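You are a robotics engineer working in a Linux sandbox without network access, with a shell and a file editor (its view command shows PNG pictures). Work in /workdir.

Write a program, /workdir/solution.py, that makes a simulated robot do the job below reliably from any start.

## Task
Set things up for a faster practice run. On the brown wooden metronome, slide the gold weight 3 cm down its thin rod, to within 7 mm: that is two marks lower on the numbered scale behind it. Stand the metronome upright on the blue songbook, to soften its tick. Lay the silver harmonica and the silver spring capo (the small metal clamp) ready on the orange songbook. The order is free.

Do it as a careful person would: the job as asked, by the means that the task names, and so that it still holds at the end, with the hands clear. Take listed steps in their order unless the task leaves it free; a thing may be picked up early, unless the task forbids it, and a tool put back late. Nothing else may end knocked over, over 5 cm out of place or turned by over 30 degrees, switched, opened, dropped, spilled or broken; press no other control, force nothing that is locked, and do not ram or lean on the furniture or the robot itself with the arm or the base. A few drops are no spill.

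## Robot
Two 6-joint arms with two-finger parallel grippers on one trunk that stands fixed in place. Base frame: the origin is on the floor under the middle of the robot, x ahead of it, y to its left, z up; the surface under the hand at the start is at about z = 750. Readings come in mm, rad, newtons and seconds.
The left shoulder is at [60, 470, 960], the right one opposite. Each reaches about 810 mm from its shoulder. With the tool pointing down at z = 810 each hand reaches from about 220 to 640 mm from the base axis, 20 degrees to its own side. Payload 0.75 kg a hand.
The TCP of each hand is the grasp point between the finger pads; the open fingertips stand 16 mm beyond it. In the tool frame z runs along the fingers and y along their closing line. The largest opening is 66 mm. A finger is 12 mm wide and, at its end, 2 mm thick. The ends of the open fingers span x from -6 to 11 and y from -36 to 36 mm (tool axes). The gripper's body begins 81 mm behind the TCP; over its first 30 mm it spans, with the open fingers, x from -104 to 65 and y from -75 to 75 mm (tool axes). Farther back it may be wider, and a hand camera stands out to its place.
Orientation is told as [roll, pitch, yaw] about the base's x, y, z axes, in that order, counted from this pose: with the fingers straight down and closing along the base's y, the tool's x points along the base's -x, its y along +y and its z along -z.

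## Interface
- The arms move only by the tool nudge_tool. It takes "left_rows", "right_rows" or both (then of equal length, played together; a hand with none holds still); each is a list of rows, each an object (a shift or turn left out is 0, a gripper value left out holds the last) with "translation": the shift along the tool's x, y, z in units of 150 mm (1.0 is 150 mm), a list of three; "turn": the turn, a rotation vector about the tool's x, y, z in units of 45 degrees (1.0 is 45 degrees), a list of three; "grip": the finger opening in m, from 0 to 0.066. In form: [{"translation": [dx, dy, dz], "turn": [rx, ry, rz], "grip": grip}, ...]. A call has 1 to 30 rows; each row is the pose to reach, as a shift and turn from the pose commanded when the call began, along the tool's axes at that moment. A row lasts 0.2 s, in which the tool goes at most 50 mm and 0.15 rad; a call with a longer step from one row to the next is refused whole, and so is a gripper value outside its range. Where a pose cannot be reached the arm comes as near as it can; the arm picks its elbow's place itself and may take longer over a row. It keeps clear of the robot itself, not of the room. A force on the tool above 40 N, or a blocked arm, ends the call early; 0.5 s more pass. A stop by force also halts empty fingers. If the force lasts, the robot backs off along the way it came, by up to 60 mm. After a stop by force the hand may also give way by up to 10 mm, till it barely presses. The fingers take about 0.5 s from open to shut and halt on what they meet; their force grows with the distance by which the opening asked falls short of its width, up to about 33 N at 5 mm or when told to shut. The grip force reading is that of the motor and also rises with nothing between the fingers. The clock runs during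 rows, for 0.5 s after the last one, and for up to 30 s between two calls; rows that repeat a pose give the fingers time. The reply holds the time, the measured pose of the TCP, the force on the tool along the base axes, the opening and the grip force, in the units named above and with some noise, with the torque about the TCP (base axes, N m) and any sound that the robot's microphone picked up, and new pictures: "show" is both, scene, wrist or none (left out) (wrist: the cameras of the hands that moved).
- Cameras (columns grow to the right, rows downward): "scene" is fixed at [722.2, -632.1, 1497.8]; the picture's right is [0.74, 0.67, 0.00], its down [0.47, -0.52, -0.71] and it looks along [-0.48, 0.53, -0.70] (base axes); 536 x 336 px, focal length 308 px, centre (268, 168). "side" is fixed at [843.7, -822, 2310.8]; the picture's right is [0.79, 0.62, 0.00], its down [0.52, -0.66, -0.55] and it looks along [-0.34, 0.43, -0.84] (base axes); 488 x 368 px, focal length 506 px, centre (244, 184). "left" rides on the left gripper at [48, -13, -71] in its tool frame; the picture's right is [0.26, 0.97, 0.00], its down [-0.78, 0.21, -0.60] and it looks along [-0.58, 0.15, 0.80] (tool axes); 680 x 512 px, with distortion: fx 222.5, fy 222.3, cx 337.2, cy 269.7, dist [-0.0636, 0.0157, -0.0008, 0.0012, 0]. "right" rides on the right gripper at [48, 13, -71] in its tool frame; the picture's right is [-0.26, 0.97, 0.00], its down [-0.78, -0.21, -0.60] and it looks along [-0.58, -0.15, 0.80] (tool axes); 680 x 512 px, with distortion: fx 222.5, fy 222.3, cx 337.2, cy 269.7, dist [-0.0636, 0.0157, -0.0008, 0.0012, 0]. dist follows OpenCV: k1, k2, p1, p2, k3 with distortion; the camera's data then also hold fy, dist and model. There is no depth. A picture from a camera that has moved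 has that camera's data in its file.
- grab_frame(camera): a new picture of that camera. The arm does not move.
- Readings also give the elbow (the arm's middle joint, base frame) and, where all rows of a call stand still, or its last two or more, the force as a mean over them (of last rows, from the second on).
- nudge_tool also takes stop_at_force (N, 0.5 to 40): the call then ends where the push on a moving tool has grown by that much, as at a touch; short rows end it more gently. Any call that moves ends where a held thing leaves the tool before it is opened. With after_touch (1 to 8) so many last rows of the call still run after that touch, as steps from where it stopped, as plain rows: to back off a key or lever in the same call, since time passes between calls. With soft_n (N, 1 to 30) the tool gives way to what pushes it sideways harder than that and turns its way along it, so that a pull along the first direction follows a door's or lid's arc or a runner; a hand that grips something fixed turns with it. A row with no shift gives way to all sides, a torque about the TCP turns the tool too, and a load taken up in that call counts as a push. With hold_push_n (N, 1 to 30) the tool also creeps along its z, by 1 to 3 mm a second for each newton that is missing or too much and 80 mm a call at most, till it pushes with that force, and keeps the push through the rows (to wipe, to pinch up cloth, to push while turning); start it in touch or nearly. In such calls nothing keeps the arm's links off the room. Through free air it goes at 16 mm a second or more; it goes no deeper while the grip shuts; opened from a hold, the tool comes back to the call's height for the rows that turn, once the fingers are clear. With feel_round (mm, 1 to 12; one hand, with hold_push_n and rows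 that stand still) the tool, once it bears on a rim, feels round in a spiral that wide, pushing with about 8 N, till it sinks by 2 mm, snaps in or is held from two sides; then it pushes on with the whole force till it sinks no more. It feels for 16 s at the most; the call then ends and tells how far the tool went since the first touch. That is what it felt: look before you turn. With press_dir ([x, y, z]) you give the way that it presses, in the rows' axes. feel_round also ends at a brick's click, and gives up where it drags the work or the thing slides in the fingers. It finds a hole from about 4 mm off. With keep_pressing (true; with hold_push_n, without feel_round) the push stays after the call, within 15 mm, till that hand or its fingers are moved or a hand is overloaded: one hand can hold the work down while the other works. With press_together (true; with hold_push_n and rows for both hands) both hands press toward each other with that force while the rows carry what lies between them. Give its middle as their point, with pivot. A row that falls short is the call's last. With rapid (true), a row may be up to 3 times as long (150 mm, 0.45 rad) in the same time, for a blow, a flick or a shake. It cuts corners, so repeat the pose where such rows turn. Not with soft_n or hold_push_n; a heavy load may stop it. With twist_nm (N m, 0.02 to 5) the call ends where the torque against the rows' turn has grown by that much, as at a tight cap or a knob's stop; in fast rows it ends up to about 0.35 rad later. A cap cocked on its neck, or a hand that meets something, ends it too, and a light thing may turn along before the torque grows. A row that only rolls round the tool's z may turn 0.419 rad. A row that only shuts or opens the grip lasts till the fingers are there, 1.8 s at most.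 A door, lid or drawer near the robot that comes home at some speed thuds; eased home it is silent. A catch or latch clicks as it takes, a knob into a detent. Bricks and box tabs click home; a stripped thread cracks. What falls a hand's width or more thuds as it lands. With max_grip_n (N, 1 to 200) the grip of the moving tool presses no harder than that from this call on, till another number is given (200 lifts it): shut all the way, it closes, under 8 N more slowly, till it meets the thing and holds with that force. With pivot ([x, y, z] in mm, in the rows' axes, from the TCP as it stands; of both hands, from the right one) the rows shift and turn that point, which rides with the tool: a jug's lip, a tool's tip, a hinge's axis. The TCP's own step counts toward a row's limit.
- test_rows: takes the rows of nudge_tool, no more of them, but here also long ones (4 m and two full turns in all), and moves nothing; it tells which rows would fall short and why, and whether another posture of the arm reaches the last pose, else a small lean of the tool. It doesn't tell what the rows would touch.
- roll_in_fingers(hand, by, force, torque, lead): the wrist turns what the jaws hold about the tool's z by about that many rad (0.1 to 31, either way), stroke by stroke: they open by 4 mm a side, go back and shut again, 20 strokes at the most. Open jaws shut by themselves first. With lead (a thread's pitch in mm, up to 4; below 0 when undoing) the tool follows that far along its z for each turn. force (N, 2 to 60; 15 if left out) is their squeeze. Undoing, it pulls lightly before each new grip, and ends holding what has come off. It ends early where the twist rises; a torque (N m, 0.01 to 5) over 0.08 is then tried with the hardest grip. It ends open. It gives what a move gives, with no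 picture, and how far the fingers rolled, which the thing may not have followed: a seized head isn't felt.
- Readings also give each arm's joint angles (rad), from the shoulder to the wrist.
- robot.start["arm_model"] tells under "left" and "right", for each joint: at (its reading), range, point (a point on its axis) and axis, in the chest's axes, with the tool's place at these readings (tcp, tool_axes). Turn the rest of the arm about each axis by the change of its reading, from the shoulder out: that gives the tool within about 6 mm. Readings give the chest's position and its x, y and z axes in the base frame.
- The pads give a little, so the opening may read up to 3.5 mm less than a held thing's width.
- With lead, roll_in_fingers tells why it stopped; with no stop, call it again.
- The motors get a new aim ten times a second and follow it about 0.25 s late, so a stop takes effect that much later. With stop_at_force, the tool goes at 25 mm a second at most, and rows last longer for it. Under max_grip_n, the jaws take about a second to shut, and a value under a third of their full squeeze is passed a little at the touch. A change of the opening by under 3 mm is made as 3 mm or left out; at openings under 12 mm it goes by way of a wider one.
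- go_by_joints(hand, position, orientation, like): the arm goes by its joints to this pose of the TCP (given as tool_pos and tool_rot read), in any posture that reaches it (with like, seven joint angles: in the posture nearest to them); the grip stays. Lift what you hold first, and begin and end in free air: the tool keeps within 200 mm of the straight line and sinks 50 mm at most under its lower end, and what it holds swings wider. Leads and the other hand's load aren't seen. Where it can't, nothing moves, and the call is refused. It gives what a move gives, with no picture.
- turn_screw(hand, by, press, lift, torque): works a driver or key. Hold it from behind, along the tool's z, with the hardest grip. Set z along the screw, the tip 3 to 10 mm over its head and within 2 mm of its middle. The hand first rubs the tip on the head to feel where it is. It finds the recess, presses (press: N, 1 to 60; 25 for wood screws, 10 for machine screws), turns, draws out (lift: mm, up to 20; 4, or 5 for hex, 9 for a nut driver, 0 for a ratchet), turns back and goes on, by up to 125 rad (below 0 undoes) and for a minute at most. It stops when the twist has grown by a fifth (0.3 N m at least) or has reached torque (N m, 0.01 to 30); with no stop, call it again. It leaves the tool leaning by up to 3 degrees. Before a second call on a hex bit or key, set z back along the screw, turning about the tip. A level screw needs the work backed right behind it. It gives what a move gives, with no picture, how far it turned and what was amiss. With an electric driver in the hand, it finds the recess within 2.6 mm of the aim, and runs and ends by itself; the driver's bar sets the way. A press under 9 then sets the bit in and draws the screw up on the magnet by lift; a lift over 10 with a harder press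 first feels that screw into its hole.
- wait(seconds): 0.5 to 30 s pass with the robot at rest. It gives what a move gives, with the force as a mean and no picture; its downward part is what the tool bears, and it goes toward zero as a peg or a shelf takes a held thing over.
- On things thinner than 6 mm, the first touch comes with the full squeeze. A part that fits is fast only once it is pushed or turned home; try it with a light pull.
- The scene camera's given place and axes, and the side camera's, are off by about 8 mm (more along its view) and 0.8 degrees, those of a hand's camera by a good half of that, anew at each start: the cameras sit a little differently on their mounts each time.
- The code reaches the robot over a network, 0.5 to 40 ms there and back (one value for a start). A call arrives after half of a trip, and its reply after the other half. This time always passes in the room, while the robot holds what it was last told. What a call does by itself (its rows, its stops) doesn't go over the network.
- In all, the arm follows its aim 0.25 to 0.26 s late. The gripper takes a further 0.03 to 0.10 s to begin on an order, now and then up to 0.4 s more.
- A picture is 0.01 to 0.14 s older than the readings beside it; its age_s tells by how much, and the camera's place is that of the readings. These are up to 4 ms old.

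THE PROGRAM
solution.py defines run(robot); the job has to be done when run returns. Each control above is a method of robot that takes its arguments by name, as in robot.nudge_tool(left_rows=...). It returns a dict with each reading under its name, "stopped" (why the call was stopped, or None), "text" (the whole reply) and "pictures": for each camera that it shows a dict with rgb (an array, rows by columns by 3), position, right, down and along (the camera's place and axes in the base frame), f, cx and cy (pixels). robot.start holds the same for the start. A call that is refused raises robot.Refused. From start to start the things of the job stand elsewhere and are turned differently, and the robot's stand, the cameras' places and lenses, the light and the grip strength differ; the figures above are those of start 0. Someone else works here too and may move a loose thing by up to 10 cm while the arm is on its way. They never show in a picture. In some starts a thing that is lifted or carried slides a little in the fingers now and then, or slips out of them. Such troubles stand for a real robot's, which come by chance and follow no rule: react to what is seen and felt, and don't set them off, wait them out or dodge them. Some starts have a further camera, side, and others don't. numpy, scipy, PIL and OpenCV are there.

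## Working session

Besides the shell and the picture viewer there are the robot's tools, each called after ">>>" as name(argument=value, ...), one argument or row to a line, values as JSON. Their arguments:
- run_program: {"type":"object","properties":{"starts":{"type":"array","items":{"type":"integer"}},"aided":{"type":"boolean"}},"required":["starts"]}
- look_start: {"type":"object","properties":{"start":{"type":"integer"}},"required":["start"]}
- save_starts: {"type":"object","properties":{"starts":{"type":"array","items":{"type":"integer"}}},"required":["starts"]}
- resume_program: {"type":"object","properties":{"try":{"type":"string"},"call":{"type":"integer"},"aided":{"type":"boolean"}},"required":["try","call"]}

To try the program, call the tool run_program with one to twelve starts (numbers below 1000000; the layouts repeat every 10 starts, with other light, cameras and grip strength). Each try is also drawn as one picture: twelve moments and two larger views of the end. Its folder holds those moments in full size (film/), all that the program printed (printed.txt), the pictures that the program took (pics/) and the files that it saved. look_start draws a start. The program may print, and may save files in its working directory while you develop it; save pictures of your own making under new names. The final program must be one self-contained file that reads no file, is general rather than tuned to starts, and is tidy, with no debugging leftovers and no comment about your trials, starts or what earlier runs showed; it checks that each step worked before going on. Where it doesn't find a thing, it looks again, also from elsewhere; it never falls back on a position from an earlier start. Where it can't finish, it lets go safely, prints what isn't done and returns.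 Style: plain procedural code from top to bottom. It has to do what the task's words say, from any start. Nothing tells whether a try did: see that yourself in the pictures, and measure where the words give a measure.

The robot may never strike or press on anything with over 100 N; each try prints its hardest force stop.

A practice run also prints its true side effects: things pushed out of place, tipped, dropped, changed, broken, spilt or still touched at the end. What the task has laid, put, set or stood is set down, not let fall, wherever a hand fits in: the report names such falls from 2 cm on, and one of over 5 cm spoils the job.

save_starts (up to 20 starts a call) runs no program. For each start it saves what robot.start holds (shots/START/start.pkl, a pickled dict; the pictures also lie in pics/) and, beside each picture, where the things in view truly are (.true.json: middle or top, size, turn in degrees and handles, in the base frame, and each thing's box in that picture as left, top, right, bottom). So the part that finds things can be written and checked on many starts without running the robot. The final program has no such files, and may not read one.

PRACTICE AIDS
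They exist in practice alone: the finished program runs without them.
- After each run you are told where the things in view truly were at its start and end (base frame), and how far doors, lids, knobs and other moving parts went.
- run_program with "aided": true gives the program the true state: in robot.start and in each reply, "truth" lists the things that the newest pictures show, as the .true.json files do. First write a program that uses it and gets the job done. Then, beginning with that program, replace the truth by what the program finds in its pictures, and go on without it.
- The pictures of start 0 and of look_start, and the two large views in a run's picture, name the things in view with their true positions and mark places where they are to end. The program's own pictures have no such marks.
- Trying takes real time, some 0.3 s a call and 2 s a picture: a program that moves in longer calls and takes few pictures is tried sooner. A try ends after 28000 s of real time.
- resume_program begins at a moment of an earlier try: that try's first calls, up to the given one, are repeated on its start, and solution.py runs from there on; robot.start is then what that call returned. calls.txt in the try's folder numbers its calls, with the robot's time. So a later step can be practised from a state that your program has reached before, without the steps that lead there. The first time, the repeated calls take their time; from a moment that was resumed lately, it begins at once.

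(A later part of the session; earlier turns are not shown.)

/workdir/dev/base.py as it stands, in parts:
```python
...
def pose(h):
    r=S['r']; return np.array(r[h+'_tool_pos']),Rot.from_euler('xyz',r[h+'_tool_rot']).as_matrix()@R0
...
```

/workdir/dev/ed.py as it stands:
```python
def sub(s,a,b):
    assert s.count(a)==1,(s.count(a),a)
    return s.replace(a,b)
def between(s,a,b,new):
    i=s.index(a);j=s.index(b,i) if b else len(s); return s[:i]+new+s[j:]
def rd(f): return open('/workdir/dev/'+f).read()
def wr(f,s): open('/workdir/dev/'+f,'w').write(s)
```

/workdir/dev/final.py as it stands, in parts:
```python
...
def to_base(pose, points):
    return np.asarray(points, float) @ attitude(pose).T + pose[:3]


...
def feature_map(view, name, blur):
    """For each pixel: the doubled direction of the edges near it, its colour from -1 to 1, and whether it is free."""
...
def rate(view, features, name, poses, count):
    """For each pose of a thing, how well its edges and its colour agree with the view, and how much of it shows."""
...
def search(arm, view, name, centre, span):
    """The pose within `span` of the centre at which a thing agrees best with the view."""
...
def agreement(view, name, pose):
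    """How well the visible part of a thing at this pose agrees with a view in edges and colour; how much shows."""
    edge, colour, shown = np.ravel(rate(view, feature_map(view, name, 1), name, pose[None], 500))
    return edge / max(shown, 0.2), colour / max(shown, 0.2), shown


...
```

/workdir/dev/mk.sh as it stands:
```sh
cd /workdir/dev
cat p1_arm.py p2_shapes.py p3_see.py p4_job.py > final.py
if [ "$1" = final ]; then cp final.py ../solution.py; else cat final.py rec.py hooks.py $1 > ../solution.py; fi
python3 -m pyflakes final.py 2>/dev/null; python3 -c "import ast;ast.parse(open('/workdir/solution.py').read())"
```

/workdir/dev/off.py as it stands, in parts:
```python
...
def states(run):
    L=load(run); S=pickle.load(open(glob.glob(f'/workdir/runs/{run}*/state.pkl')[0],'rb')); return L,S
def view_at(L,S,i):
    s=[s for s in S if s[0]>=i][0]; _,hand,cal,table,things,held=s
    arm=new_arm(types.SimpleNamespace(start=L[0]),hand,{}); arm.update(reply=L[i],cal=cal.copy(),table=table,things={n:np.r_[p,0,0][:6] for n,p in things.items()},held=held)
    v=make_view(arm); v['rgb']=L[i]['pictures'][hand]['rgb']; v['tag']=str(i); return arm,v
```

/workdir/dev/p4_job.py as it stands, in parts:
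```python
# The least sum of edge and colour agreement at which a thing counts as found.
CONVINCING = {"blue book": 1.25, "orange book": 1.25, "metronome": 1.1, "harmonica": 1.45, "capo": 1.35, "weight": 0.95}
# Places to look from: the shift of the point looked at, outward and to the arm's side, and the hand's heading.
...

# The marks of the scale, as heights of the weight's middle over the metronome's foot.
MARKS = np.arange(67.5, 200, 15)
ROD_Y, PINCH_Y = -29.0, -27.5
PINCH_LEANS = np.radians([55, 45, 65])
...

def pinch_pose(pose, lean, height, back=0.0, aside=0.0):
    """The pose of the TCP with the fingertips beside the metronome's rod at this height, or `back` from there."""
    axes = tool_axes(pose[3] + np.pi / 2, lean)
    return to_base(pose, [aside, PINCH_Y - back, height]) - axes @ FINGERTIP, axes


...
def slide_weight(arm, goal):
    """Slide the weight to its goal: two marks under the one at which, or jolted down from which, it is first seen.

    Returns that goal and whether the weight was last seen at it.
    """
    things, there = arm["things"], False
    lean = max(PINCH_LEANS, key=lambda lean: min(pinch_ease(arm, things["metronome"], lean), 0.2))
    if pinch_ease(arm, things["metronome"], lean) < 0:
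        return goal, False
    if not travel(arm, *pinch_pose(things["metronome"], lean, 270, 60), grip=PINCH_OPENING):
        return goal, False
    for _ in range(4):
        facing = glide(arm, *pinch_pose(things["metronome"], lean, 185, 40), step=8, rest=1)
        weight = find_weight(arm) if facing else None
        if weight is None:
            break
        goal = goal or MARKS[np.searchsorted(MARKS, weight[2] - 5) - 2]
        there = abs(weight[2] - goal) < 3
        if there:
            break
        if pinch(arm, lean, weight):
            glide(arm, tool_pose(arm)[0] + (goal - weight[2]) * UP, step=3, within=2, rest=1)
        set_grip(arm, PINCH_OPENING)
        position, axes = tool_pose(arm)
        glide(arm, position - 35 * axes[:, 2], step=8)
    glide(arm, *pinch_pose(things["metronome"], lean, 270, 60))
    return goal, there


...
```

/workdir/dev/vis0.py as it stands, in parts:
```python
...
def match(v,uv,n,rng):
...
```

```bash
cd /workdir/dev; cat > t24.py <<'E'
from off import *
def sc(run,idx):
    L,S=states(run)
    for i in idx:
        arm,view=view_at(L,S,i); pose=arm['things']['metronome']
        own = np.mgrid[-14:14.1:0.5, ROD_Y:ROD_Y + 1, 85:175:0.5].reshape(3, -1).T
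        poses = np.c_[to_base(pose, own), np.tile(pose[3:], (len(own), 1))]
        edge, colour, _ = rate(view, feature_map(view, "weight", 1), "weight", poses, 100)
        b = np.argmax(edge + 0.7 * colour); print(run,i,own[b],edge[b].round(2),colour[b].round(2),np.round(agreement(view,'metronome',pose),2))
sc('009_start2',[205,207])
import re
for p in sorted(glob.glob('/workdir/runs/01[01]*')):
    idx=[int(m[1])+1 for l in open(p+'/dev.txt') for m in [re.match(r' \[(\d+)\] find_weight',l)] if m]
    sc(p.split('/')[-1],idx)
E
python3 t24.py
```

```text
009_start2 205 [ 11.5 -29.  174.5] 0.25 0.68 [0.56 0.77 1.  ]
009_start2 207 [ 11.5 -29.  174.5] 0.28 0.69 [0.57 0.84 0.87]
010_start2 149 [  0. -29. 142.] 0.68 0.77 [0.76 0.68 0.6 ]
010_start2 168 [ -1. -29. 114.] 0.74 0.73 [0.73 0.63 0.62]
010_start5 158 [  0.  -29.  142.5] 0.64 0.93 [0.84 0.79 0.61]
010_start5 174 [  0.  -29.  111.5] 0.64 0.95 [0.84 0.88 0.65]
010_start8 139 [  0.  -29.  143.5] 0.62 0.92 [0.7  0.88 0.69]
010_start8 158 [  0. -29. 114.] 0.62 0.96 [0.66 0.97 0.7 ]
010_start9 150 [ -0.5 -29.  142. ] 0.67 0.72 [0.76 0.99 0.6 ]
010_start9 165 [  0. -29. 114.] 0.73 0.71 [0.73 0.96 0.66]
011_start0 220 [  0.  -29.  138.5] 0.68 0.79 [0.76 0.91 0.69]
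011_start0 241 [  0. -29. 108.] 0.7 0.8 [0.78 0.96 0.69]
011_start1 214 [ -0.5 -29.  138. ] 0.67 0.9 [0.81 0.92 0.72]
011_start1 232 [  0.5 -29.  106.5] 0.63 0.91 [0.83 0.89 0.73]
011_start3 222 [  0. -29. 138.] 0.71 0.71 [0.76 1.   0.66]
011_start3 242 [ -1.  -29.  109.5] 0.73 0.71 [0.78 1.02 0.65]
011_start4 215 [  0.  -29.  139.5] 0.61 0.88 [0.8  0.87 0.67]
011_start4 233 [  0.5 -29.  109. ] 0.65 0.9 [0.8  0.87 0.69]
011_start7 215 [  0.  -29.  139.5] 0.63 0.94 [0.69 0.97 0.69]
011_start7 233 [  0.  -29.  108.5] 0.6 0.87 [0.7  0.82 0.7 ]
```

```bash
cd /workdir/dev; sed -i "s/re.match(r' \\\\\[/re.match(r'  \\\\[/" t24.py; grep -n "re.match" t24.py; python3 t24.py | awk '{print $1,$2,$(NF-5),$(NF-4),$0}' | python3 -c "
import sys,re
for l in sys.stdin:
    m=re.search(r'\] ([\d.]+) ([\d.]+) \[',l); print(l.split()[0][-6:],l.split()[1],m[1],m[2],round(float(m[1])+float(m[2]),2),end=' | ')"
```

```text
13:    idx=[int(m[1])+1 for l in open(p+'/dev.txt') for m in [re.match(r'  \[(\d+)\] find_weight',l)] if m]
start2 205 0.25 0.68 0.93 | start2 207 0.28 0.69 0.97 | start2 153 0.73 0.8 1.53 | start2 156 0.73 0.82 1.55 | start2 161 0.66 0.92 1.58 | start5 161 0.65 0.93 1.58 | start5 163 0.68 0.91 1.59 | start5 168 0.68 0.96 1.64 | start8 144 0.66 0.96 1.62 | start8 149 0.62 0.94 1.56 | start8 152 0.55 0.96 1.51 | start9 152 0.72 0.77 1.49 | start9 154 0.7 0.79 1.49 | start9 159 0.62 0.93 1.55 | start0 225 0.69 0.84 1.53 | start0 229 0.71 0.87 1.58 | start0 234 0.62 0.94 1.56 | start1 218 0.69 0.93 1.62 | start1 220 0.67 0.92 1.59 | start1 225 0.66 0.94 1.6 | start3 226 0.72 0.75 1.47 | start3 231 0.73 0.78 1.51 | start3 236 0.69 0.9 1.59 | start4 220 0.67 0.89 1.56 | start4 225 0.67 0.9 1.57 | start4 227 0.59 0.94 1.53 | start7 219 0.54 0.93 1.47 | start7 222 0.59 0.93 1.52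 | start7 227 0.62 0.98 1.6 | 
```

```bash
cd /workdir/dev; sed -i "s/r'  \\\\\[/r' +\\\\[/; s/01\[01\]\*/00[89]*/" t24.py; python3 t24.py | python3 -c "
import sys,re
for l in sys.stdin:
    m=re.search(r'\] ([-\d.]+) ([-\d.]+) \[',l); print(l.split()[0][-1:],m[1],round(float(m[1])+float(m[2]),2),end=' | ')"
```

```text
2 0.25 0.93 | 2 0.28 0.97 | 1 0.61 1.52 | 1 0.67 1.6 | 1 0.67 1.62 | 1 0.62 1.54 | 1 0.63 1.56 | 2 0.25 0.93 | 2 0.28 0.97 | 2 0.29 0.95 | 2 0.29 0.96 | 2 0.3 0.96 | 3 0.7 1.43 | 3 0.72 1.42 | 3 0.73 1.46 | 3 0.66 1.51 | 3 0.77 1.46 | 4 0.63 1.5 | 4 0.63 1.54 | 4 0.69 1.63 | 4 0.61 1.5 | 4 0.68 1.62 | 5 0.63 1.53 | 5 0.67 1.64 | 5 0.72 1.69 | 5 0.65 1.58 | 5 0.67 1.6 | 5 0.66 1.63 | 5 0.77 1.74 | 5 0.63 1.61 | 5 0.7 1.67 | 6 0.65 1.52 | 6 0.66 1.59 | 6 0.64 1.54 | 6 0.67 1.56 | 6 0.68 1.56 | 7 0.54 1.46 | 7 0.54 1.44 | 7 0.58 1.48 | 7 0.58 1.55 | 7 0.56 1.48 | 8 0.65 1.54 | 8 0.71 1.6 | 8 0.71 1.66 | 8 0.69 1.63 | 8 0.64 1.54 | 9 0.64 1.38 | 9 0.68 1.44 | 9 0.68 1.48 | 9 0.57 1.52 | 9 0.69 1.41 | 
```

```bash
cd /workdir/dev; python3 - <<'E'
from ed import *
s=rd('p4_job.py')
s=sub(s,'"weight": 0.95}','"weight": 1.1}')
s=sub(s,'''# The marks of the scale, as heights of the weight's middle over the metronome's foot.
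MARKS = np.arange(67.5, 200, 15)
''','''# The scale: how high the weight's middle is over the metronome's foot at the lowest mark, and the marks' pitch.
LOWEST_MARK, MARK_PITCH = 97.5, 15.0
''')
s=sub(s,'''def pinch_pose(pose''','''def mark_of(height):
    """The mark to which a weight at this height is set; a jolt may have let it sink a little."""
    return LOWEST_MARK + MARK_PITCH * np.ceil((height - 5 - LOWEST_MARK) / MARK_PITCH)


def pinch_pose(pose''')
s=sub(s,'''two marks under the one at which, or jolted down from which, it is first seen.''','''two marks under the one at which it is first seen.''')
s=sub(s,'''goal = goal or MARKS[np.searchsorted(MARKS, weight[2] - 5) - 2]''','''goal = mark_of(weight[2]) - 2 * MARK_PITCH if goal is None else goal''')
wr('p4_job.py',s)
E
sh mk.sh
```

```text
(no output)
```

>>> run_program(
  starts=[20,21,22,23,24,25,26,27,28,29],
  aided=true,
)

```text
start 20: the program ran to its end; ended at 374 s after 182 calls; force stops 0; side effects: none; picture: runs/012_start20/film.png
truly, at the start (base frame, mm): harmonica middle [469.0, -384.0, 760.0], turned 39.0 degrees; songbook middle [440.0, -120.0, 756.0], turned -90.0 degrees; metronome weight middle [329.0, 340.0, 893.0], slid to -0.0 (shut -45.0, open 15.0); metronome middle [356.0, 350.0, 861.0], turned -69.0 degrees; songbook middle [453.0, 66.0, 756.0], turned -83.0 degrees; ukulele capo middle [344.0, -355.0, 755.0], turned -165.0 degrees; metronome winding key middle [388.0, 287.0, 800.0], turned to 0.0 degrees (shut 0.0, open 2880.0); metronome pendulum middle [329.0, 340.0, 779.0], turned to 0.0 degrees (shut -32.0, open 32.0); capo lever middle [320.0, -368.0, 755.0], turned to 0.0 degrees (shut 0.0, open -24.0); spruce ukulele a string middle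 [673.0, -97.0, 816.0], slid to 0.0 (shut 0.0, open 3.0); spruce ukulele e string middle [684.0, -97.0, 816.0], slid to 0.0 (shut 0.0, open 3.0); spruce ukulele c string middle [695.0, -97.0, 816.0], slid to 0.0 (shut 0.0, open 3.0); spruce ukulele g string middle [706.0, -97.0, 816.0], slid to 0.0 (shut 0.0, open 3.0); spruce ukulele middle [690.0, -89.0, 787.0], turned 180.0 degrees; spruce ukulele a string tuning peg middle [648.0, -327.0, 774.0], turned to 0.0 degrees (shut 0.0, open 360.0)
truly, at the end (base frame, mm): harmonica middle [480.0, -123.0, 772.0], turned 90.0 degrees; songbook middle [438.0, -120.0, 756.0], turned -90.0 degrees; metronome weight middle [446.0, 94.0, 875.0], slid to -29.9 (shut -45.0, open 15.0); metronome middle [453.0, 65.0, 873.0], turned -164.0 degrees; songbook middle [453.0, 66.0, 756.0], turned -83.0 degrees; ukulele capo middle [402.0, -102.0, 767.0], turned -93.0 degrees; capo lever middle [407.0, -130.0, 767.0], turned to 0.0 degrees (shut 0.0, open -24.0)
truly, parts that move: metronome weight slides from -45 (shut) to 15 (open) mm: -0 at the start, -29.9 to -0 on the way, -29.9 at the end; metronome winding key turns from 0 (shut) to 2880 (open) degrees: 0 at the start, 0 to 0 on the way, 0 at the end; metronome pendulum turns from -32 (shut) to 32 (open) degrees: 0 at the start, -0.5 to 1 on the way, -0.5 at the end; capo lever turns from 0 (shut) to -24 (open) degrees: 0 at the start, 0 to 0 on the way, 0 at the end; spruce ukulele a string slides from 0 (shut) to 3 (open) mm: 0 at the start, 0 to 0 on the way, 0 at the end; spruce ukulele e string slides from 0 (shut) to 3 (open) mm: 0 at the start, 0 to 0 on the way, 0 at the end; spruce ukulele c string slides from 0 (shut) to 3 (open) mm: 0 at the start, 0 to 0 on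 the way, 0 at the end; spruce ukulele g string slides from 0 (shut) to 3 (open) mm: 0 at the start, 0 to 0 on the way, 0 at the end
Done.

start 21: the program ran to its end; ended at 358 s after 166 calls; force stops 0; side effects: none; picture: runs/012_start21/film.png
truly, at the start (base frame, mm): harmonica middle [471.0, -329.0, 760.0], turned 64.0 degrees; songbook middle [403.0, -155.0, 756.0], turned 94.0 degrees; metronome weight middle [357.0, 247.0, 893.0], slid to -0.0 (shut -45.0, open 15.0); metronome middle [386.0, 251.0, 861.0], turned -81.0 degrees; songbook middle [450.0, 80.0, 756.0], turned -90.0 degrees; ukulele capo middle [353.0, -376.0, 755.0], turned -65.0 degrees; metronome winding key middle [405.0, 184.0, 800.0], turned to 0.0 degrees (shut 0.0, open 2880.0); metronome pendulum middle [357.0, 247.0, 779.0], turned to -0.0 degrees (shut -32.0, open 32.0); capo lever middle [370.0, -398.0, 755.0], turned to 0.0 degrees (shut 0.0, open -24.0); spruce ukulele a string middle [673.0, -97.0, 816.0], slid to 0.0 (shut 0.0, open 3.0); spruce ukulele e string middle [684.0, -97.0, 816.0], slid to 0.0 (shut 0.0, open 3.0); spruce ukulele c string middle [695.0, -97.0, 816.0], slid to 0.0 (shut 0.0, open 3.0); spruce ukulele middle [690.0, -89.0, 787.0], turned 180.0 degrees; spruce ukulele g string middle [706.0, -97.0, 816.0], slid to 0.0 (shut 0.0, open 3.0)
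truly, at the end (base frame, mm): harmonica middle [446.0, -148.0, 772.0], turned 94.0 degrees; songbook middle [403.0, -155.0, 756.0], turned 94.0 degrees; metronome weight middle [421.0, 82.0, 876.0], slid to -28.7 (shut -45.0, open 15.0); metronome middle [450.0, 81.0, 873.0], turned -90.0 degrees; songbook middle [450.0, 80.0, 756.0], turned -90.0 degrees; ukulele capo middle [365.0, -131.0, 767.0], turned -92.0 degrees; capo lever middle [371.0, -159.0, 767.0], turned to 0.0 degrees (shut 0.0, open -24.0)
truly, parts that move: metronome weight slides from -45 (shut) to 15 (open) mm: -0 at the start, -28.7 to -0 on the way, -28.7 at the end; metronome winding key turns from 0 (shut) to 2880 (open) degrees: 0 at the start, 0 to 0 on the way, 0 at the end; metronome pendulum turns from -32 (shut) to 32 (open) degrees: -0 at the start, -1.6 to 1.4 on the way, -1 at the end; capo lever turns from 0 (shut) to -24 (open) degrees: 0 at the start, 0 to 0 on the way, 0 at the end; spruce ukulele a string slides from 0 (shut) to 3 (open) mm: 0 at the start, 0 to 0 on the way, 0 at the end; spruce ukulele e string slides from 0 (shut) to 3 (open) mm: 0 at the start, 0 to 0 on the way, 0 at the end; spruce ukulele c string slides from 0 (shut) to 3 (open) mm: 0 at the start, 0 to 0 on the way, 0 at the end; spruce ukulele g string slides from 0 (shut) to 3 (open) mm: 0 at the start, 0 to 0 on the way, 0 at the end
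Done.

start 22: the program ran to its end; ended at 405 s after 186 calls; force stops 0; side effects: none; picture: runs/012_start22/film.png
truly, at the start (base frame, mm): harmonica middle [543.0, -265.0, 760.0], turned -127.0 degrees; songbook middle [455.0, -120.0, 756.0], turned 87.0 degrees; metronome weight middle [486.0, 396.0, 893.0], slid to -0.0 (shut -45.0, open 15.0); metronome middle [457.0, 391.0, 861.0], turned 99.0 degrees; songbook middle [502.0, 129.0, 756.0], turned 101.0 degrees; ukulele capo middle [384.0, -279.0, 755.0], turned 101.0 degrees; capo lever middle [372.0, -253.0, 755.0], turned to 0.0 degrees (shut 0.0, open -24.0); metronome pendulum middle [486.0, 396.0, 779.0], turned to -0.0 degrees (shut -32.0, open 32.0); metronome winding key middle [438.0, 459.0, 800.0], turned to 0.0 degrees (shut 0.0, open 2880.0); spruce ukulele a string middle [723.0, -97.0, 816.0], slid to 0.0 (shut 0.0, open 3.0); spruce ukulele e string middle [734.0, -97.0, 816.0], slid to 0.0 (shut 0.0, open 3.0); spruce ukulele c string middle [745.0, -97.0, 816.0], slid to 0.0 (shut 0.0, open 3.0); spruce ukulele g string middle [756.0, -97.0, 816.0], slid to 0.0 (shut 0.0, open 3.0)
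truly, at the end (base frame, mm): harmonica middle [493.0, -123.0, 772.0], turned -93.0 degrees; songbook middle [454.0, -120.0, 756.0], turned 87.0 degrees; metronome weight middle [498.0, 159.0, 874.0], slid to -30.8 (shut -45.0, open 15.0); metronome middle [503.0, 131.0, 873.0], turned -169.0 degrees; songbook middle [502.0, 129.0, 756.0], turned 101.0 degrees; ukulele capo middle [413.0, -135.0, 767.0], turned 83.0 degrees
truly, parts that move: metronome weight slides from -45 (shut) to 15 (open) mm: -0 at the start, -30.8 to -0 on the way, -30.8 at the end; capo lever turns from 0 (shut) to -24 (open) degrees: 0 at the start, 0 to 0 on the way, 0 at the end; metronome pendulum turns from -32 (shut) to 32 (open) degrees: -0 at the start, -0.4 to 0.3 on the way, 0.1 at the end; metronome winding key turns from 0 (shut) to 2880 (open) degrees: 0 at the start, 0 to 0 on the way, 0 at the end; spruce ukulele a string slides from 0 (shut) to 3 (open) mm: 0 at the start, 0 to 0 on the way, 0 at the end; spruce ukulele e string slides from 0 (shut) to 3 (open) mm: 0 at the start, 0 to 0 on the way, 0 at the end; spruce ukulele c string slides from 0 (shut) to 3 (open) mm: 0 at the start, 0 to 0 on the way, 0 at the end; spruce ukulele g string slides from 0 (shut) to 3 (open) mm: 0 at the start, 0 to 0 on the way, 0 at the end
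Done.

start 23: the program ran to its end; ended at 435 s after 199 calls; force stops 0; side effects: none; picture: runs/012_start23/film.png
truly, at the start (base frame, mm): harmonica middle [395.0, -390.0, 760.0], turned 94.0 degrees; songbook middle [356.0, -142.0, 756.0], turned -99.0 degrees; metronome weight middle [358.0, 307.0, 893.0], slid to -0.0 (shut -45.0, open 15.0); metronome middle [330.0, 299.0, 861.0], turned 106.0 degrees; songbook middle [384.0, 42.0, 756.0], turned -91.0 degrees; ukulele capo middle [304.0, -424.0, 755.0], turned 54.0 degrees; metronome pendulum middle [358.0, 307.0, 779.0], turned to -0.0 degrees (shut -32.0, open 32.0); metronome winding key middle [303.0, 364.0, 800.0], turned to 0.0 degrees (shut 0.0, open 2880.0); spruce ukulele a string middle [623.0, -147.0, 816.0], slid to 0.0 (shut 0.0, open 3.0); capo lever middle [314.0, -398.0, 755.0], turned to 0.0 degrees (shut 0.0, open -24.0); spruce ukulele e string middle [634.0, -147.0, 816.0], slid to 0.0 (shut 0.0, open 3.0); spruce ukulele c string middle [645.0, -147.0, 816.0], slid to 0.0 (shut 0.0, open 3.0); spruce ukulele g string middle [656.0, -147.0, 816.0], slid to 0.0 (shut 0.0, open 3.0); spruce ukulele middle [640.0, -139.0, 787.0], turned 180.0 degrees; spruce ukulele a string tuning peg middle [598.0, -377.0, 774.0], turned to 0.0 degrees (shut 0.0, open 360.0)
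truly, at the end (base frame, mm): harmonica middle [392.0, -147.0, 772.0], turned 81.0 degrees; songbook middle [351.0, -142.0, 756.0], turned -99.0 degrees; metronome weight middle [387.0, 72.0, 874.0], slid to -30.2 (shut -45.0, open 15.0); metronome middle [385.0, 43.0, 873.0], turned 179.0 degrees; songbook middle [384.0, 42.0, 756.0], turned -91.0 degrees; ukulele capo middle [308.0, -154.0, 767.0], turned 79.0 degrees; spruce ukulele a string tuning peg middle [598.0, -377.0, 774.0], turned to 0.0 degrees (shut 0.0, open 360.0); spruce ukulele e string tuning peg middle [598.0, -411.0, 765.0], turned to 0.0 degrees (shut 0.0, open 360.0); instrument cleaner spray middle [650.0, 480.0, 862.0], turned -78.0 degrees; capo lever middle [307.0, -126.0, 767.0], turned to 0.0 degrees (shut 0.0, open -24.0)
truly, parts that move: metronome weight slides from -45 (shut) to 15 (open) mm: -0 at the start, -30.2 to -0 on the way, -30.2 at the end; metronome pendulum turns from -32 (shut) to 32 (open) degrees: -0 at the start, -0.8 to 1.1 on the way, -0.8 at the end; metronome winding key turns from 0 (shut) to 2880 (open) degrees: 0 at the start, 0 to 0 on the way, 0 at the end; spruce ukulele a string slides from 0 (shut) to 3 (open) mm: 0 at the start, 0 to 0 on the way, 0 at the end; capo lever turns from 0 (shut) to -24 (open) degrees: 0 at the start, 0 to 0 on the way, 0 at the end; spruce ukulele e string slides from 0 (shut) to 3 (open) mm: 0 at the start, 0 to 0 on the way, 0 at the end; spruce ukulele c string slides from 0 (shut) to 3 (open) mm: 0 at the start, 0 to 0 on the way, 0 at the end; spruce ukulele g string slides from 0 (shut) to 3 (open) mm: 0 at the start, 0 to 0 on the way, 0 at the end
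Done.

start 24: the program ran to its end; ended at 444 s after 206 calls; force stops 0; side effects: none; picture: runs/012_start24/film.png
truly, at the start (base frame, mm): harmonica middle [450.0, -316.0, 760.0], turned 40.0 degrees; songbook middle [404.0, -139.0, 756.0], turned 91.0 degrees; metronome weight middle [334.0, 259.0, 893.0], slid to -0.0 (shut -45.0, open 15.0); metronome middle [363.0, 262.0, 861.0], turned -85.0 degrees; songbook middle [331.0, 77.0, 756.0], turned 87.0 degrees; ukulele capo middle [307.0, -337.0, 755.0], turned -150.0 degrees; metronome winding key middle [377.0, 193.0, 800.0], turned to 0.0 degrees (shut 0.0, open 2880.0); metronome pendulum middle [334.0, 259.0, 779.0], turned to -0.0 degrees (shut -32.0, open 32.0); spruce ukulele a string middle [623.0, -97.0, 816.0], slid to 0.0 (shut 0.0, open 3.0); capo lever middle [286.0, -356.0, 755.0], turned to 0.0 degrees (shut 0.0, open -24.0); spruce ukulele e string middle [634.0, -97.0, 816.0], slid to 0.0 (shut 0.0, open 3.0); spruce ukulele c string middle [645.0, -97.0, 816.0], slid to 0.0 (shut 0.0, open 3.0); spruce ukulele g string middle [656.0, -97.0, 816.0], slid to 0.0 (shut 0.0, open 3.0); spruce ukulele middle [640.0, -89.0, 787.0], turned 180.0 degrees; spruce ukulele a string tuning peg middle [598.0, -327.0, 774.0], turned to 0.0 degrees (shut 0.0, open 360.0)
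truly, at the end (base frame, mm): harmonica middle [448.0, -137.0, 772.0], turned 91.0 degrees; songbook middle [409.0, -138.0, 756.0], turned 91.0 degrees; metronome weight middle [301.0, 77.0, 873.0], slid to -31.7 (shut -45.0, open 15.0); metronome middle [331.0, 76.0, 873.0], turned -93.0 degrees; songbook middle [331.0, 77.0, 756.0], turned 87.0 degrees; ukulele capo middle [371.0, -124.0, 767.0], turned -91.0 degrees; instrument cleaner spray trigger middle [644.0, 560.0, 930.0], turned to -0.0 degrees (shut 0.0, open 20.0); instrument cleaner spray middle [650.0, 530.0, 862.0], turned -78.0 degrees; capo lever middle [377.0, -151.0, 767.0], turned to 0.0 degrees (shut 0.0, open -24.0); spruce ukulele e string tuning peg middle [598.0, -361.0, 765.0], turned to 0.0 degrees (shut 0.0, open 360.0); spruce ukulele a string tuning peg middle [598.0, -327.0, 774.0], turned to 0.0 degrees (shut 0.0, open 360.0)
truly, parts that move: metronome weight slides from -45 (shut) to 15 (open) mm: -0 at the start, -31.9 to -0 on the way, -31.7 at the end; metronome winding key turns from 0 (shut) to 2880 (open) degrees: 0 at the start, 0 to 0 on the way, 0 at the end; metronome pendulum turns from -32 (shut) to 32 (open) degrees: -0 at the start, -2.5 to 1.4 on the way, 0.2 at the end; spruce ukulele a string slides from 0 (shut) to 3 (open) mm: 0 at the start, 0 to 0 on the way, 0 at the end; capo lever turns from 0 (shut) to -24 (open) degrees: 0 at the start, 0 to 0 on the way, 0 at the end; spruce ukulele e string slides from 0 (shut) to 3 (open) mm: 0 at the start, 0 to 0 on the way, 0 at the end; spruce ukulele c string slides from 0 (shut) to 3 (open) mm: 0 at the start, 0 to 0 on the way, 0 at the end; spruce ukulele g string slides from 0 (shut) to 3 (open) mm: 0 at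 the start, 0 to 0 on the way, 0 at the end
Done.

start 25: the program ran to its end; ended at 372 s after 174 calls; force stops 0; side effects: none; picture: runs/012_start25/film.png
truly, at the start (base frame, mm): harmonica middle [448.0, -348.0, 760.0], turned -160.0 degrees; songbook middle [390.0, -76.0, 756.0], turned -105.0 degrees; metronome weight middle [477.0, 408.0, 893.0], slid to -0.0 (shut -45.0, open 15.0); metronome middle [506.0, 409.0, 861.0], turned -88.0 degrees; songbook middle [406.0, 114.0, 756.0], turned 90.0 degrees; ukulele capo middle [417.0, -249.0, 755.0], turned 37.0 degrees; metronome winding key middle [517.0, 339.0, 800.0], turned to 0.0 degrees (shut 0.0, open 2880.0); metronome pendulum middle [477.0, 408.0, 779.0], turned to -0.0 degrees (shut -32.0, open 32.0); capo lever middle [435.0, -228.0, 755.0], turned to 0.0 degrees (shut 0.0, open -24.0)
truly, at the end (base frame, mm): harmonica middle [430.0, -83.0, 772.0], turned -105.0 degrees; songbook middle [390.0, -76.0, 756.0], turned -105.0 degrees; metronome weight middle [377.0, 112.0, 873.0], slid to -31.1 (shut -45.0, open 15.0); metronome middle [407.0, 113.0, 873.0], turned -90.0 degrees; songbook middle [406.0, 114.0, 756.0], turned 90.0 degrees; ukulele capo middle [343.0, -84.0, 767.0], turned 70.0 degrees; metronome pendulum middle [378.0, 113.0, 791.0], turned to 1.0 degrees (shut -32.0, open 32.0)
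truly, parts that move: metronome weight slides from -45 (shut) to 15 (open) mm: -0 at the start, -31.1 to -0 on the way, -31.1 at the end; metronome winding key turns from 0 (shut) to 2880 (open) degrees: 0 at the start, 0 to 0 on the way, 0 at the end; metronome pendulum turns from -32 (shut) to 32 (open) degrees: -0 at the start, -2.1 to 1 on the way, 1 at the end; capo lever turns from 0 (shut) to -24 (open) degrees: 0 at the start, 0 to 0 on the way, 0 at the end; spruce ukulele a string slides from 0 (shut) to 3 (open) mm: 0 at the start, 0 to 0 on the way, 0 at the end; spruce ukulele e string slides from 0 (shut) to 3 (open) mm: 0 at the start, 0 to 0 on the way, 0 at the end; spruce ukulele c string slides from 0 (shut) to 3 (open) mm: 0 at the start, 0 to 0 on the way, 0 at the end; spruce ukulele g string slides from 0 (shut) to 3 (open) mm: 0 at the start, 0 to 0 on the way, 0 at the end
Done.

start 26: the program ran to its end; ended at 365 s after 174 calls; force stops 0; side effects: none; picture: runs/012_start26/film.png
truly, at the start (base frame, mm): harmonica middle [474.0, -321.0, 760.0], turned -60.0 degrees; songbook middle [355.0, -156.0, 756.0], turned -95.0 degrees; metronome weight middle [446.0, 277.0, 893.0], slid to -0.0 (shut -45.0, open 15.0); metronome middle [475.0, 277.0, 861.0], turned -90.0 degrees; songbook middle [411.0, 63.0, 756.0], turned 98.0 degrees; ukulele capo middle [336.0, -420.0, 755.0], turned 39.0 degrees; metronome winding key middle [483.0, 207.0, 800.0], turned to 0.0 degrees (shut 0.0, open 2880.0); metronome pendulum middle [446.0, 277.0, 779.0], turned to -0.0 degrees (shut -32.0, open 32.0); spruce ukulele a string middle [623.0, -147.0, 816.0], slid to 0.0 (shut 0.0, open 3.0); capo lever middle [353.0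, -398.0, 755.0], turned to 0.0 degrees (shut 0.0, open -24.0); spruce ukulele e string middle [634.0, -147.0, 816.0], slid to 0.0 (shut 0.0, open 3.0); spruce ukulele c string middle [645.0, -147.0, 816.0], slid to 0.0 (shut 0.0, open 3.0); spruce ukulele g string middle [656.0, -147.0, 816.0], slid to 0.0 (shut 0.0, open 3.0); spruce ukulele middle [640.0, -139.0, 787.0], turned 180.0 degrees; spruce ukulele a string tuning peg middle [598.0, -377.0, 774.0], turned to 0.0 degrees (shut 0.0, open 360.0)
truly, at the end (base frame, mm): harmonica middle [315.0, -153.0, 772.0], turned -96.0 degrees; songbook middle [355.0, -156.0, 756.0], turned -95.0 degrees; metronome weight middle [382.0, 57.0, 873.0], slid to -31.4 (shut -45.0, open 15.0); metronome middle [411.0, 62.0, 873.0], turned -82.0 degrees; songbook middle [411.0, 63.0, 756.0], turned 98.0 degrees; ukulele capo middle [391.0, -176.0, 767.0], turned 82.0 degrees; spruce ukulele a string tuning peg middle [598.0, -377.0, 774.0], turned to 0.0 degrees (shut 0.0, open 360.0); spruce ukulele e string tuning peg middle [598.0, -411.0, 765.0], turned to 0.0 degrees (shut 0.0, open 360.0); instrument cleaner spray middle [650.0, 480.0, 862.0], turned -78.0 degrees; capo lever middle [389.0, -148.0, 767.0], turned to 0.0 degrees (shut 0.0, open -24.0)
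truly, parts that move: metronome weight slides from -45 (shut) to 15 (open) mm: -0 at the start, -31.4 to -0 on the way, -31.4 at the end; metronome winding key turns from 0 (shut) to 2880 (open) degrees: 0 at the start, 0 to 0 on the way, 0 at the end; metronome pendulum turns from -32 (shut) to 32 (open) degrees: -0 at the start, -1.1 to 0.8 on the way, 0.3 at the end; spruce ukulele a string slides from 0 (shut) to 3 (open) mm: 0 at the start, 0 to 0 on the way, 0 at the end; capo lever turns from 0 (shut) to -24 (open) degrees: 0 at the start, 0 to 0 on the way, 0 at the end; spruce ukulele e string slides from 0 (shut) to 3 (open) mm: 0 at the start, 0 to 0 on the way, 0 at the end; spruce ukulele c string slides from 0 (shut) to 3 (open) mm: 0 at the start, 0 to 0 on the way, 0 at the end; spruce ukulele g string slides from 0 (shut) to 3 (open) mm: 0 at the start, 0 to 0 on the way, 0 at the end
Done.

start 27: the program ran to its end; ended at 360 s after 176 calls; force stops 0; side effects: none; picture: runs/012_start27/film.png
truly, at the start (base frame, mm): harmonica middle [364.0, -372.0, 760.0], turned 38.0 degrees; songbook middle [440.0, -120.0, 756.0], turned -90.0 degrees; metronome weight middle [426.0, 314.0, 893.0], slid to -0.0 (shut -45.0, open 15.0); metronome middle [451.0, 299.0, 861.0], turned -121.0 degrees; songbook middle [397.0, 87.0, 756.0], turned 115.0 degrees; ukulele capo middle [346.0, -270.0, 755.0], turned -80.0 degrees; metronome winding key middle [423.0, 235.0, 800.0], turned to 0.0 degrees (shut 0.0, open 2880.0); metronome pendulum middle [427.0, 314.0, 779.0], turned to -0.0 degrees (shut -32.0, open 32.0); capo lever middle [357.0, -296.0, 755.0], turned to 0.0 degrees (shut 0.0, open -24.0)
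truly, at the end (base frame, mm): harmonica middle [478.0, -120.0, 772.0], turned 90.0 degrees; songbook middle [437.0, -120.0, 756.0], turned -90.0 degrees; metronome weight middle [372.0, 74.0, 874.0], slid to -30.7 (shut -45.0, open 15.0); metronome middle [398.0, 86.0, 873.0], turned -65.0 degrees; songbook middle [397.0, 87.0, 756.0], turned 115.0 degrees; ukulele capo middle [401.0, -100.0, 767.0], turned -95.0 degrees; capo lever middle [405.0, -127.0, 767.0], turned to 0.0 degrees (shut 0.0, open -24.0)
truly, parts that move: metronome weight slides from -45 (shut) to 15 (open) mm: -0 at the start, -30.7 to 0.7 on the way, -30.7 at the end; metronome winding key turns from 0 (shut) to 2880 (open) degrees: 0 at the start, 0 to 0 on the way, 0 at the end; metronome pendulum turns from -32 (shut) to 32 (open) degrees: -0 at the start, -1.5 to 0.2 on the way, -0 at the end; capo lever turns from 0 (shut) to -24 (open) degrees: 0 at the start, 0 to 0 on the way, 0 at the end; spruce ukulele a string slides from 0 (shut) to 3 (open) mm: 0 at the start, 0 to 0 on the way, 0 at the end; spruce ukulele e string slides from 0 (shut) to 3 (open) mm: 0 at the start, 0 to 0 on the way, 0 at the end; spruce ukulele c string slides from 0 (shut) to 3 (open) mm: 0 at the start, 0 to 0 on the way, 0 at the end; spruce ukulele g string slides from 0 (shut) to 3 (open) mm: 0 at the start, 0 to 0 on the way, 0 at the end
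Done.

start 28: the program ran to its end; ended at 378 s after 177 calls; force stops 0; side effects: none; picture: runs/012_start28/film.png
truly, at the start (base frame, mm): harmonica middle [445.0, -248.0, 760.0], turned 112.0 degrees; songbook middle [351.0, -100.0, 756.0], turned 88.0 degrees; metronome middle [355.0, 366.0, 861.0], turned -91.0 degrees; songbook middle [352.0, 108.0, 756.0], turned -80.0 degrees; ukulele capo middle [321.0, -281.0, 755.0], turned -78.0 degrees; metronome winding key middle [362.0, 296.0, 800.0], turned to 0.0 degrees (shut 0.0, open 2880.0); metronome pendulum middle [326.0, 367.0, 779.0], turned to -0.0 degrees (shut -32.0, open 32.0); instrument cleaner spray trigger middle [644.0, 610.0, 930.0], turned to -0.0 degrees (shut 0.0, open 20.0); instrument cleaner spray middle [650.0, 580.0, 862.0], turned -78.0 degrees; capo lever middle [334.0, -307.0, 755.0], turned to 0.0 degrees (shut 0.0, open -24.0); spruce ukulele a string middle [623.0, -47.0, 816.0], slid to 0.0 (shut 0.0, open 3.0); spruce ukulele e string middle [634.0, -47.0, 816.0], slid to 0.0 (shut 0.0, open 3.0); spruce ukulele c string middle [645.0, -47.0, 816.0], slid to 0.0 (shut 0.0, open 3.0); spruce ukulele g string middle [656.0, -47.0, 816.0], slid to 0.0 (shut 0.0, open 3.0); spruce ukulele middle [640.0, -39.0, 787.0], turned 180.0 degrees
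truly, at the end (base frame, mm): harmonica middle [392.0, -101.0, 772.0], turned 88.0 degrees; songbook middle [351.0, -100.0, 756.0], turned 88.0 degrees; metronome weight middle [324.0, 103.0, 874.0], slid to -30.6 (shut -45.0, open 15.0); metronome middle [353.0, 108.0, 873.0], turned -80.0 degrees; songbook middle [352.0, 108.0, 756.0], turned -80.0 degrees; ukulele capo middle [315.0, -84.0, 767.0], turned -92.0 degrees; metronome pendulum middle [324.0, 103.0, 791.0], turned to -0.2 degrees (shut -32.0, open 32.0); spruce ukulele e string tuning peg middle [598.0, -311.0, 765.0], turned to 0.0 degrees (shut 0.0, open 360.0); instrument cleaner spray middle [650.0, 580.0, 862.0], turned -78.0 degrees; spruce ukulele a string tuning peg middle [598.0, -277.0, 774.0], turned to 0.0 degrees (shut 0.0, open 360.0); capo lever middle [320.0, -112.0, 767.0], turned to 0.0 degrees (shut 0.0, open -24.0)
truly, parts that move: metronome winding key turns from 0 (shut) to 2880 (open) degrees: 0 at the start, 0 to 0 on the way, 0 at the end; metronome pendulum turns from -32 (shut) to 32 (open) degrees: -0 at the start, -2.2 to 1 on the way, -0.2 at the end; instrument cleaner spray trigger turns from 0 (shut) to 20 (open) degrees: -0 at the start, -0 to -0 on the way, -0 at the end; capo lever turns from 0 (shut) to -24 (open) degrees: 0 at the start, 0 to 0 on the way, 0 at the end; spruce ukulele a string slides from 0 (shut) to 3 (open) mm: 0 at the start, 0 to 0 on the way, 0 at the end; spruce ukulele e string slides from 0 (shut) to 3 (open) mm: 0 at the start, 0 to 0 on the way, 0 at the end; spruce ukulele c string slides from 0 (shut) to 3 (open) mm: 0 at the start, 0 to 0 on the way, 0 at the end; spruce ukulele g string slides from 0 (shut) to 3 (open) mm: 0 at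 the start, 0 to 0 on the way, 0 at the end
Done.

start 29: the program ran to its end; ended at 409 s after 195 calls; force stops 0; side effects: none; picture: runs/012_start29/film.png
truly, at the start (base frame, mm): harmonica middle [401.0, -328.0, 760.0], turned 89.0 degrees; songbook middle [466.0, -142.0, 756.0], turned 4.0 degrees; metronome weight middle [369.0, 336.0, 893.0], slid to -0.0 (shut -45.0, open 15.0); metronome middle [397.0, 328.0, 861.0], turned -106.0 degrees; songbook middle [464.0, 69.0, 756.0], turned -83.0 degrees; ukulele capo middle [331.0, -356.0, 755.0], turned -77.0 degrees; metronome winding key middle [386.0, 258.0, 800.0], turned to 0.0 degrees (shut 0.0, open 2880.0); capo lever middle [343.0, -382.0, 755.0], turned to 0.0 degrees (shut 0.0, open -24.0); metronome pendulum middle [369.0, 336.0, 779.0], turned to -0.0 degrees (shut -32.0, open 32.0); spruce ukulele a string middle [673.0, -97.0, 816.0], slid to 0.0 (shut 0.0, open 3.0); spruce ukulele e string middle [684.0, -97.0, 816.0], slid to 0.0 (shut 0.0, open 3.0); spruce ukulele c string middle [695.0, -97.0, 816.0], slid to 0.0 (shut 0.0, open 3.0); spruce ukulele g string middle [706.0, -97.0, 816.0], slid to 0.0 (shut 0.0, open 3.0); spruce ukulele a string tuning peg middle [648.0, -327.0, 774.0], turned to 0.0 degrees (shut 0.0, open 360.0)
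truly, at the end (base frame, mm): harmonica middle [467.0, -94.0, 772.0], turned -175.0 degrees; songbook middle [467.0, -134.0, 756.0], turned 4.0 degrees; metronome weight middle [456.0, 99.0, 875.0], slid to -29.4 (shut -45.0, open 15.0); metronome middle [464.0, 71.0, 873.0], turned -164.0 degrees; songbook middle [464.0, 69.0, 756.0], turned -83.0 degrees; ukulele capo middle [460.0, -171.0, 767.0], turned 2.0 degrees; instrument cleaner spray trigger middle [694.0, 560.0, 930.0], turned to -0.0 degrees (shut 0.0, open 20.0)
truly, parts that move: metronome weight slides from -45 (shut) to 15 (open) mm: -0 at the start, -29.4 to -0 on the way, -29.4 at the end; metronome winding key turns from 0 (shut) to 2880 (open) degrees: 0 at the start, 0 to 0 on the way, 0 at the end; capo lever turns from 0 (shut) to -24 (open) degrees: 0 at the start, 0 to 0 on the way, 0 at the end; metronome pendulum turns from -32 (shut) to 32 (open) degrees: -0 at the start, -0.9 to 0.4 on the way, -0.1 at the end; spruce ukulele a string slides from 0 (shut) to 3 (open) mm: 0 at the start, 0 to 0 on the way, 0 at the end; spruce ukulele e string slides from 0 (shut) to 3 (open) mm: 0 at the start, 0 to 0 on the way, 0 at the end; spruce ukulele c string slides from 0 (shut) to 3 (open) mm: 0 at the start, 0 to 0 on the way, 0 at the end; spruce ukulele g string slides from 0 (shut) to 3 (open) mm: 0 at the start, 0 to 0 on the way, 0 at the end
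Done.
```

```bash
cd /workdir/dev; python3 an.py 012
```

```text
012_start20 183 Done. | cap h30..33 end-2 tilt0 F13 ; har h29..35 end0 tilt1 F11 ; met h29..37 end0 tilt1 F4 | grips 25.3/33 27.1/33 49.5/33 17.4/9 Fz [7, 5, 3] minedge 0.72 |
012_start21 167 Done. | cap h24..28 end-2 tilt4 F15 ; har h32..40 end0 tilt1 F7 ; met h35..41 end1 tilt1 F0 | grips 26.3/33 27.0/32 50.4/32 17.6/9 Fz [6, 6, 5] minedge 0.56 |
012_start22 187 Done. | cap h31..33 end-2 tilt1 F10 ; har h34..43 end0 tilt1 F6 ; met h31..38 end0 tilt2 F4 | grips 25.6/24 27.4/23 49.7/24 17.6/11 Fz [12, 8, 9] minedge 0.52 |
012_start23 200 Done. | har h28..35 end0 tilt1 F17 ; cap h26..31 end-2 tilt1 F15 ; met h29..34 end0 tilt1 F5 | grips 27.0/28 25.2/28 49.1/28 17.7/11 Fz [5, 8, 6] minedge 0.69 | 34:take capo 40:track capo(0.05,-0.13,0.86)
012_start24 207 Done. | cap h29..32 end-2 tilt0 F10 ; har h32..38 end0 tilt1 F5 ; met h26..32 end0 tilt1 F19 | grips 25.7/31 26.9/33 47.0/32 17.5/9 Fz [10, 8, 8] minedge 0.66 | 62:take harmo 66:track harmo(-0.14,-0.10,1.00)
012_start25 175 Done. | cap h30..36 end-2 tilt1 F10 ; har h30..38 end0 tilt1 F8 ; met h33..40 end0 tilt2 F16 | grips 25.3/33 27.0/33 49.4/32 17.4/9 Fz [10, 6, 7] minedge 0.68 |
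012_start26 175 Done. | cap h27..31 end-2 tilt1 F13 ; har h33..36 end0 tilt2 F8 ; met h32..42 end1 tilt1 F2 | grips 25.4/33 27.0/32 49.3/32 17.7/9 Fz [8, 3, 3] minedge 0.61 |
012_start27 177 Done. | cap h29..34 end-2 tilt1 F10 ; har h30..37 end0 tilt1 F5 ; met h31..41 end0 tilt1 F3 | grips 25.1/23 27.3/24 49.0/23 17.7/11 Fz [6, 6, 1] minedge 0.57 |
012_start28 178 Done. | cap h30..32 end-2 tilt1 F10 ; har h33..39 end0 tilt1 F7 ; met h30..36 end0 tilt1 F3 | grips 26.3/33 27.0/32 49.1/32 17.8/10 Fz [8, 6, 12] minedge 0.61 |
012_start29 196 Done. | har h29..35 end0 tilt1 F10 ; cap h21..29 end-2 tilt2 F17 ; met h30..35 end0 tilt1 F7 | grips 27.2/33 26.5/33 48.7/32 17.8/9 Fz [9, 14, 7] minedge 0.66 | 29:take capo 33:track capo(-0.08,0.03,0.90)
```

View /workdir/runs/012_start23/film.png

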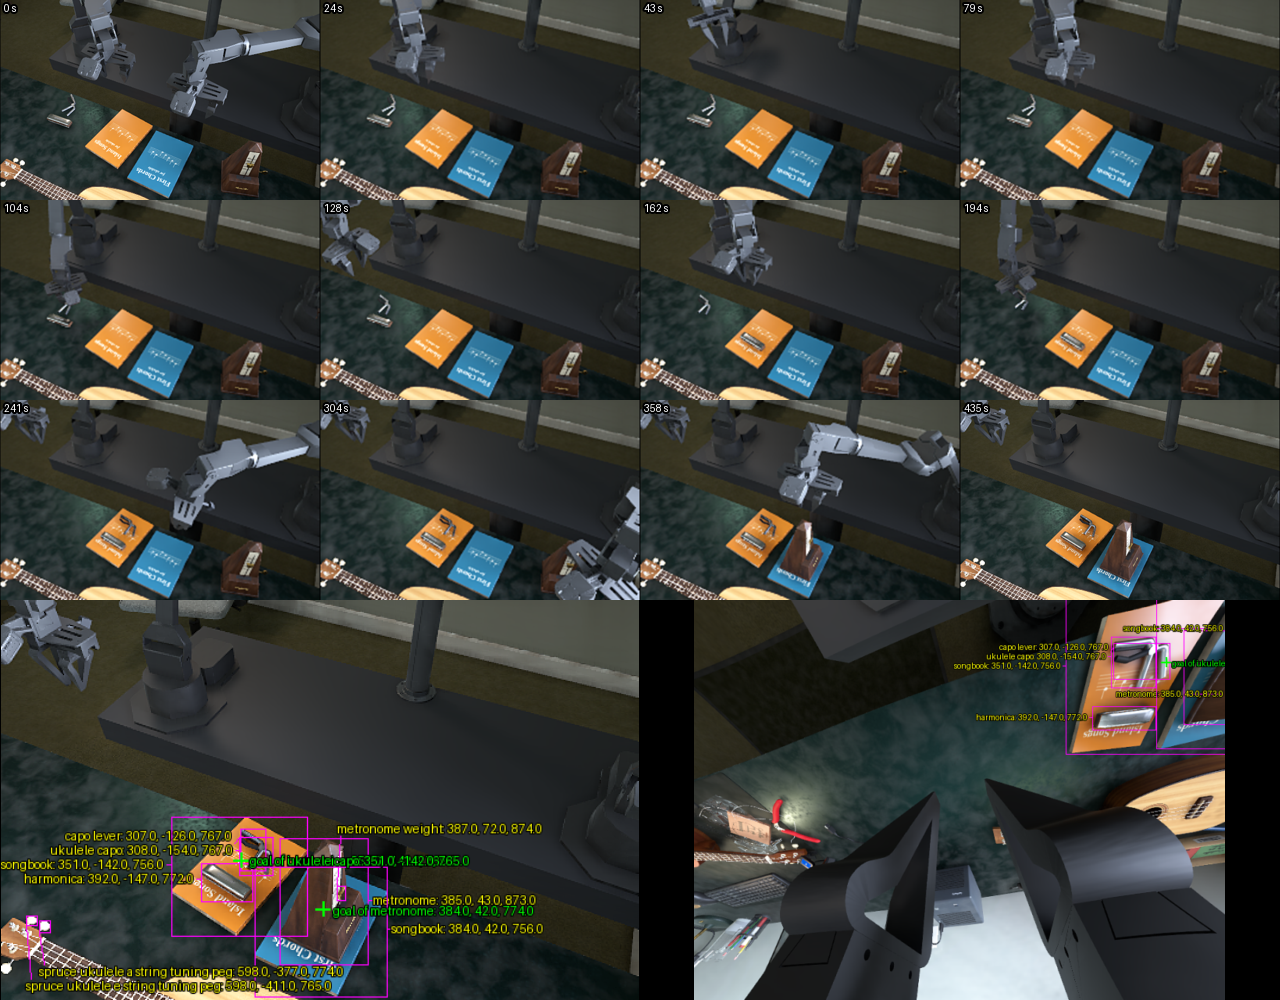

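```bash
cd /workdir/dev; cat t21.py
```

```text
from off import *
for s in range(10):
    L=pickle.load(open(glob.glob('/workdir/runs/00%s_start%d/log.pkl'%('9' if s else '8',s))[0],'rb'))
    T={}
    for d in L[:30]:
        for n,p in truth_of(d).items(): T.setdefault(n,p)
    out=[]
    for hand,names,book in (('right',('capo','harmonica'),'orange book'),('left',('metronome',),'blue book')):
        arm=new_arm(types.SimpleNamespace(start=L[0]),hand,T)
        for n in names:
            t=time.time(); pl=plan_carry(arm,n,book,grips_for(n)); g,goal=pl
            out.append('%s c%.1f at %s yaw%d %.1fs'%(n[:4],g['cost'],to_own(T[book],goal[:3])[:2].round(),np.degrees(wrap(goal[3]-T[book][3])),time.time()-t)); T[n]=goal
    print(s,' | '.join(out),'ease',[round(float(pinch_ease(arm,goal,l)),2) for l in PINCH_LEANS])
```

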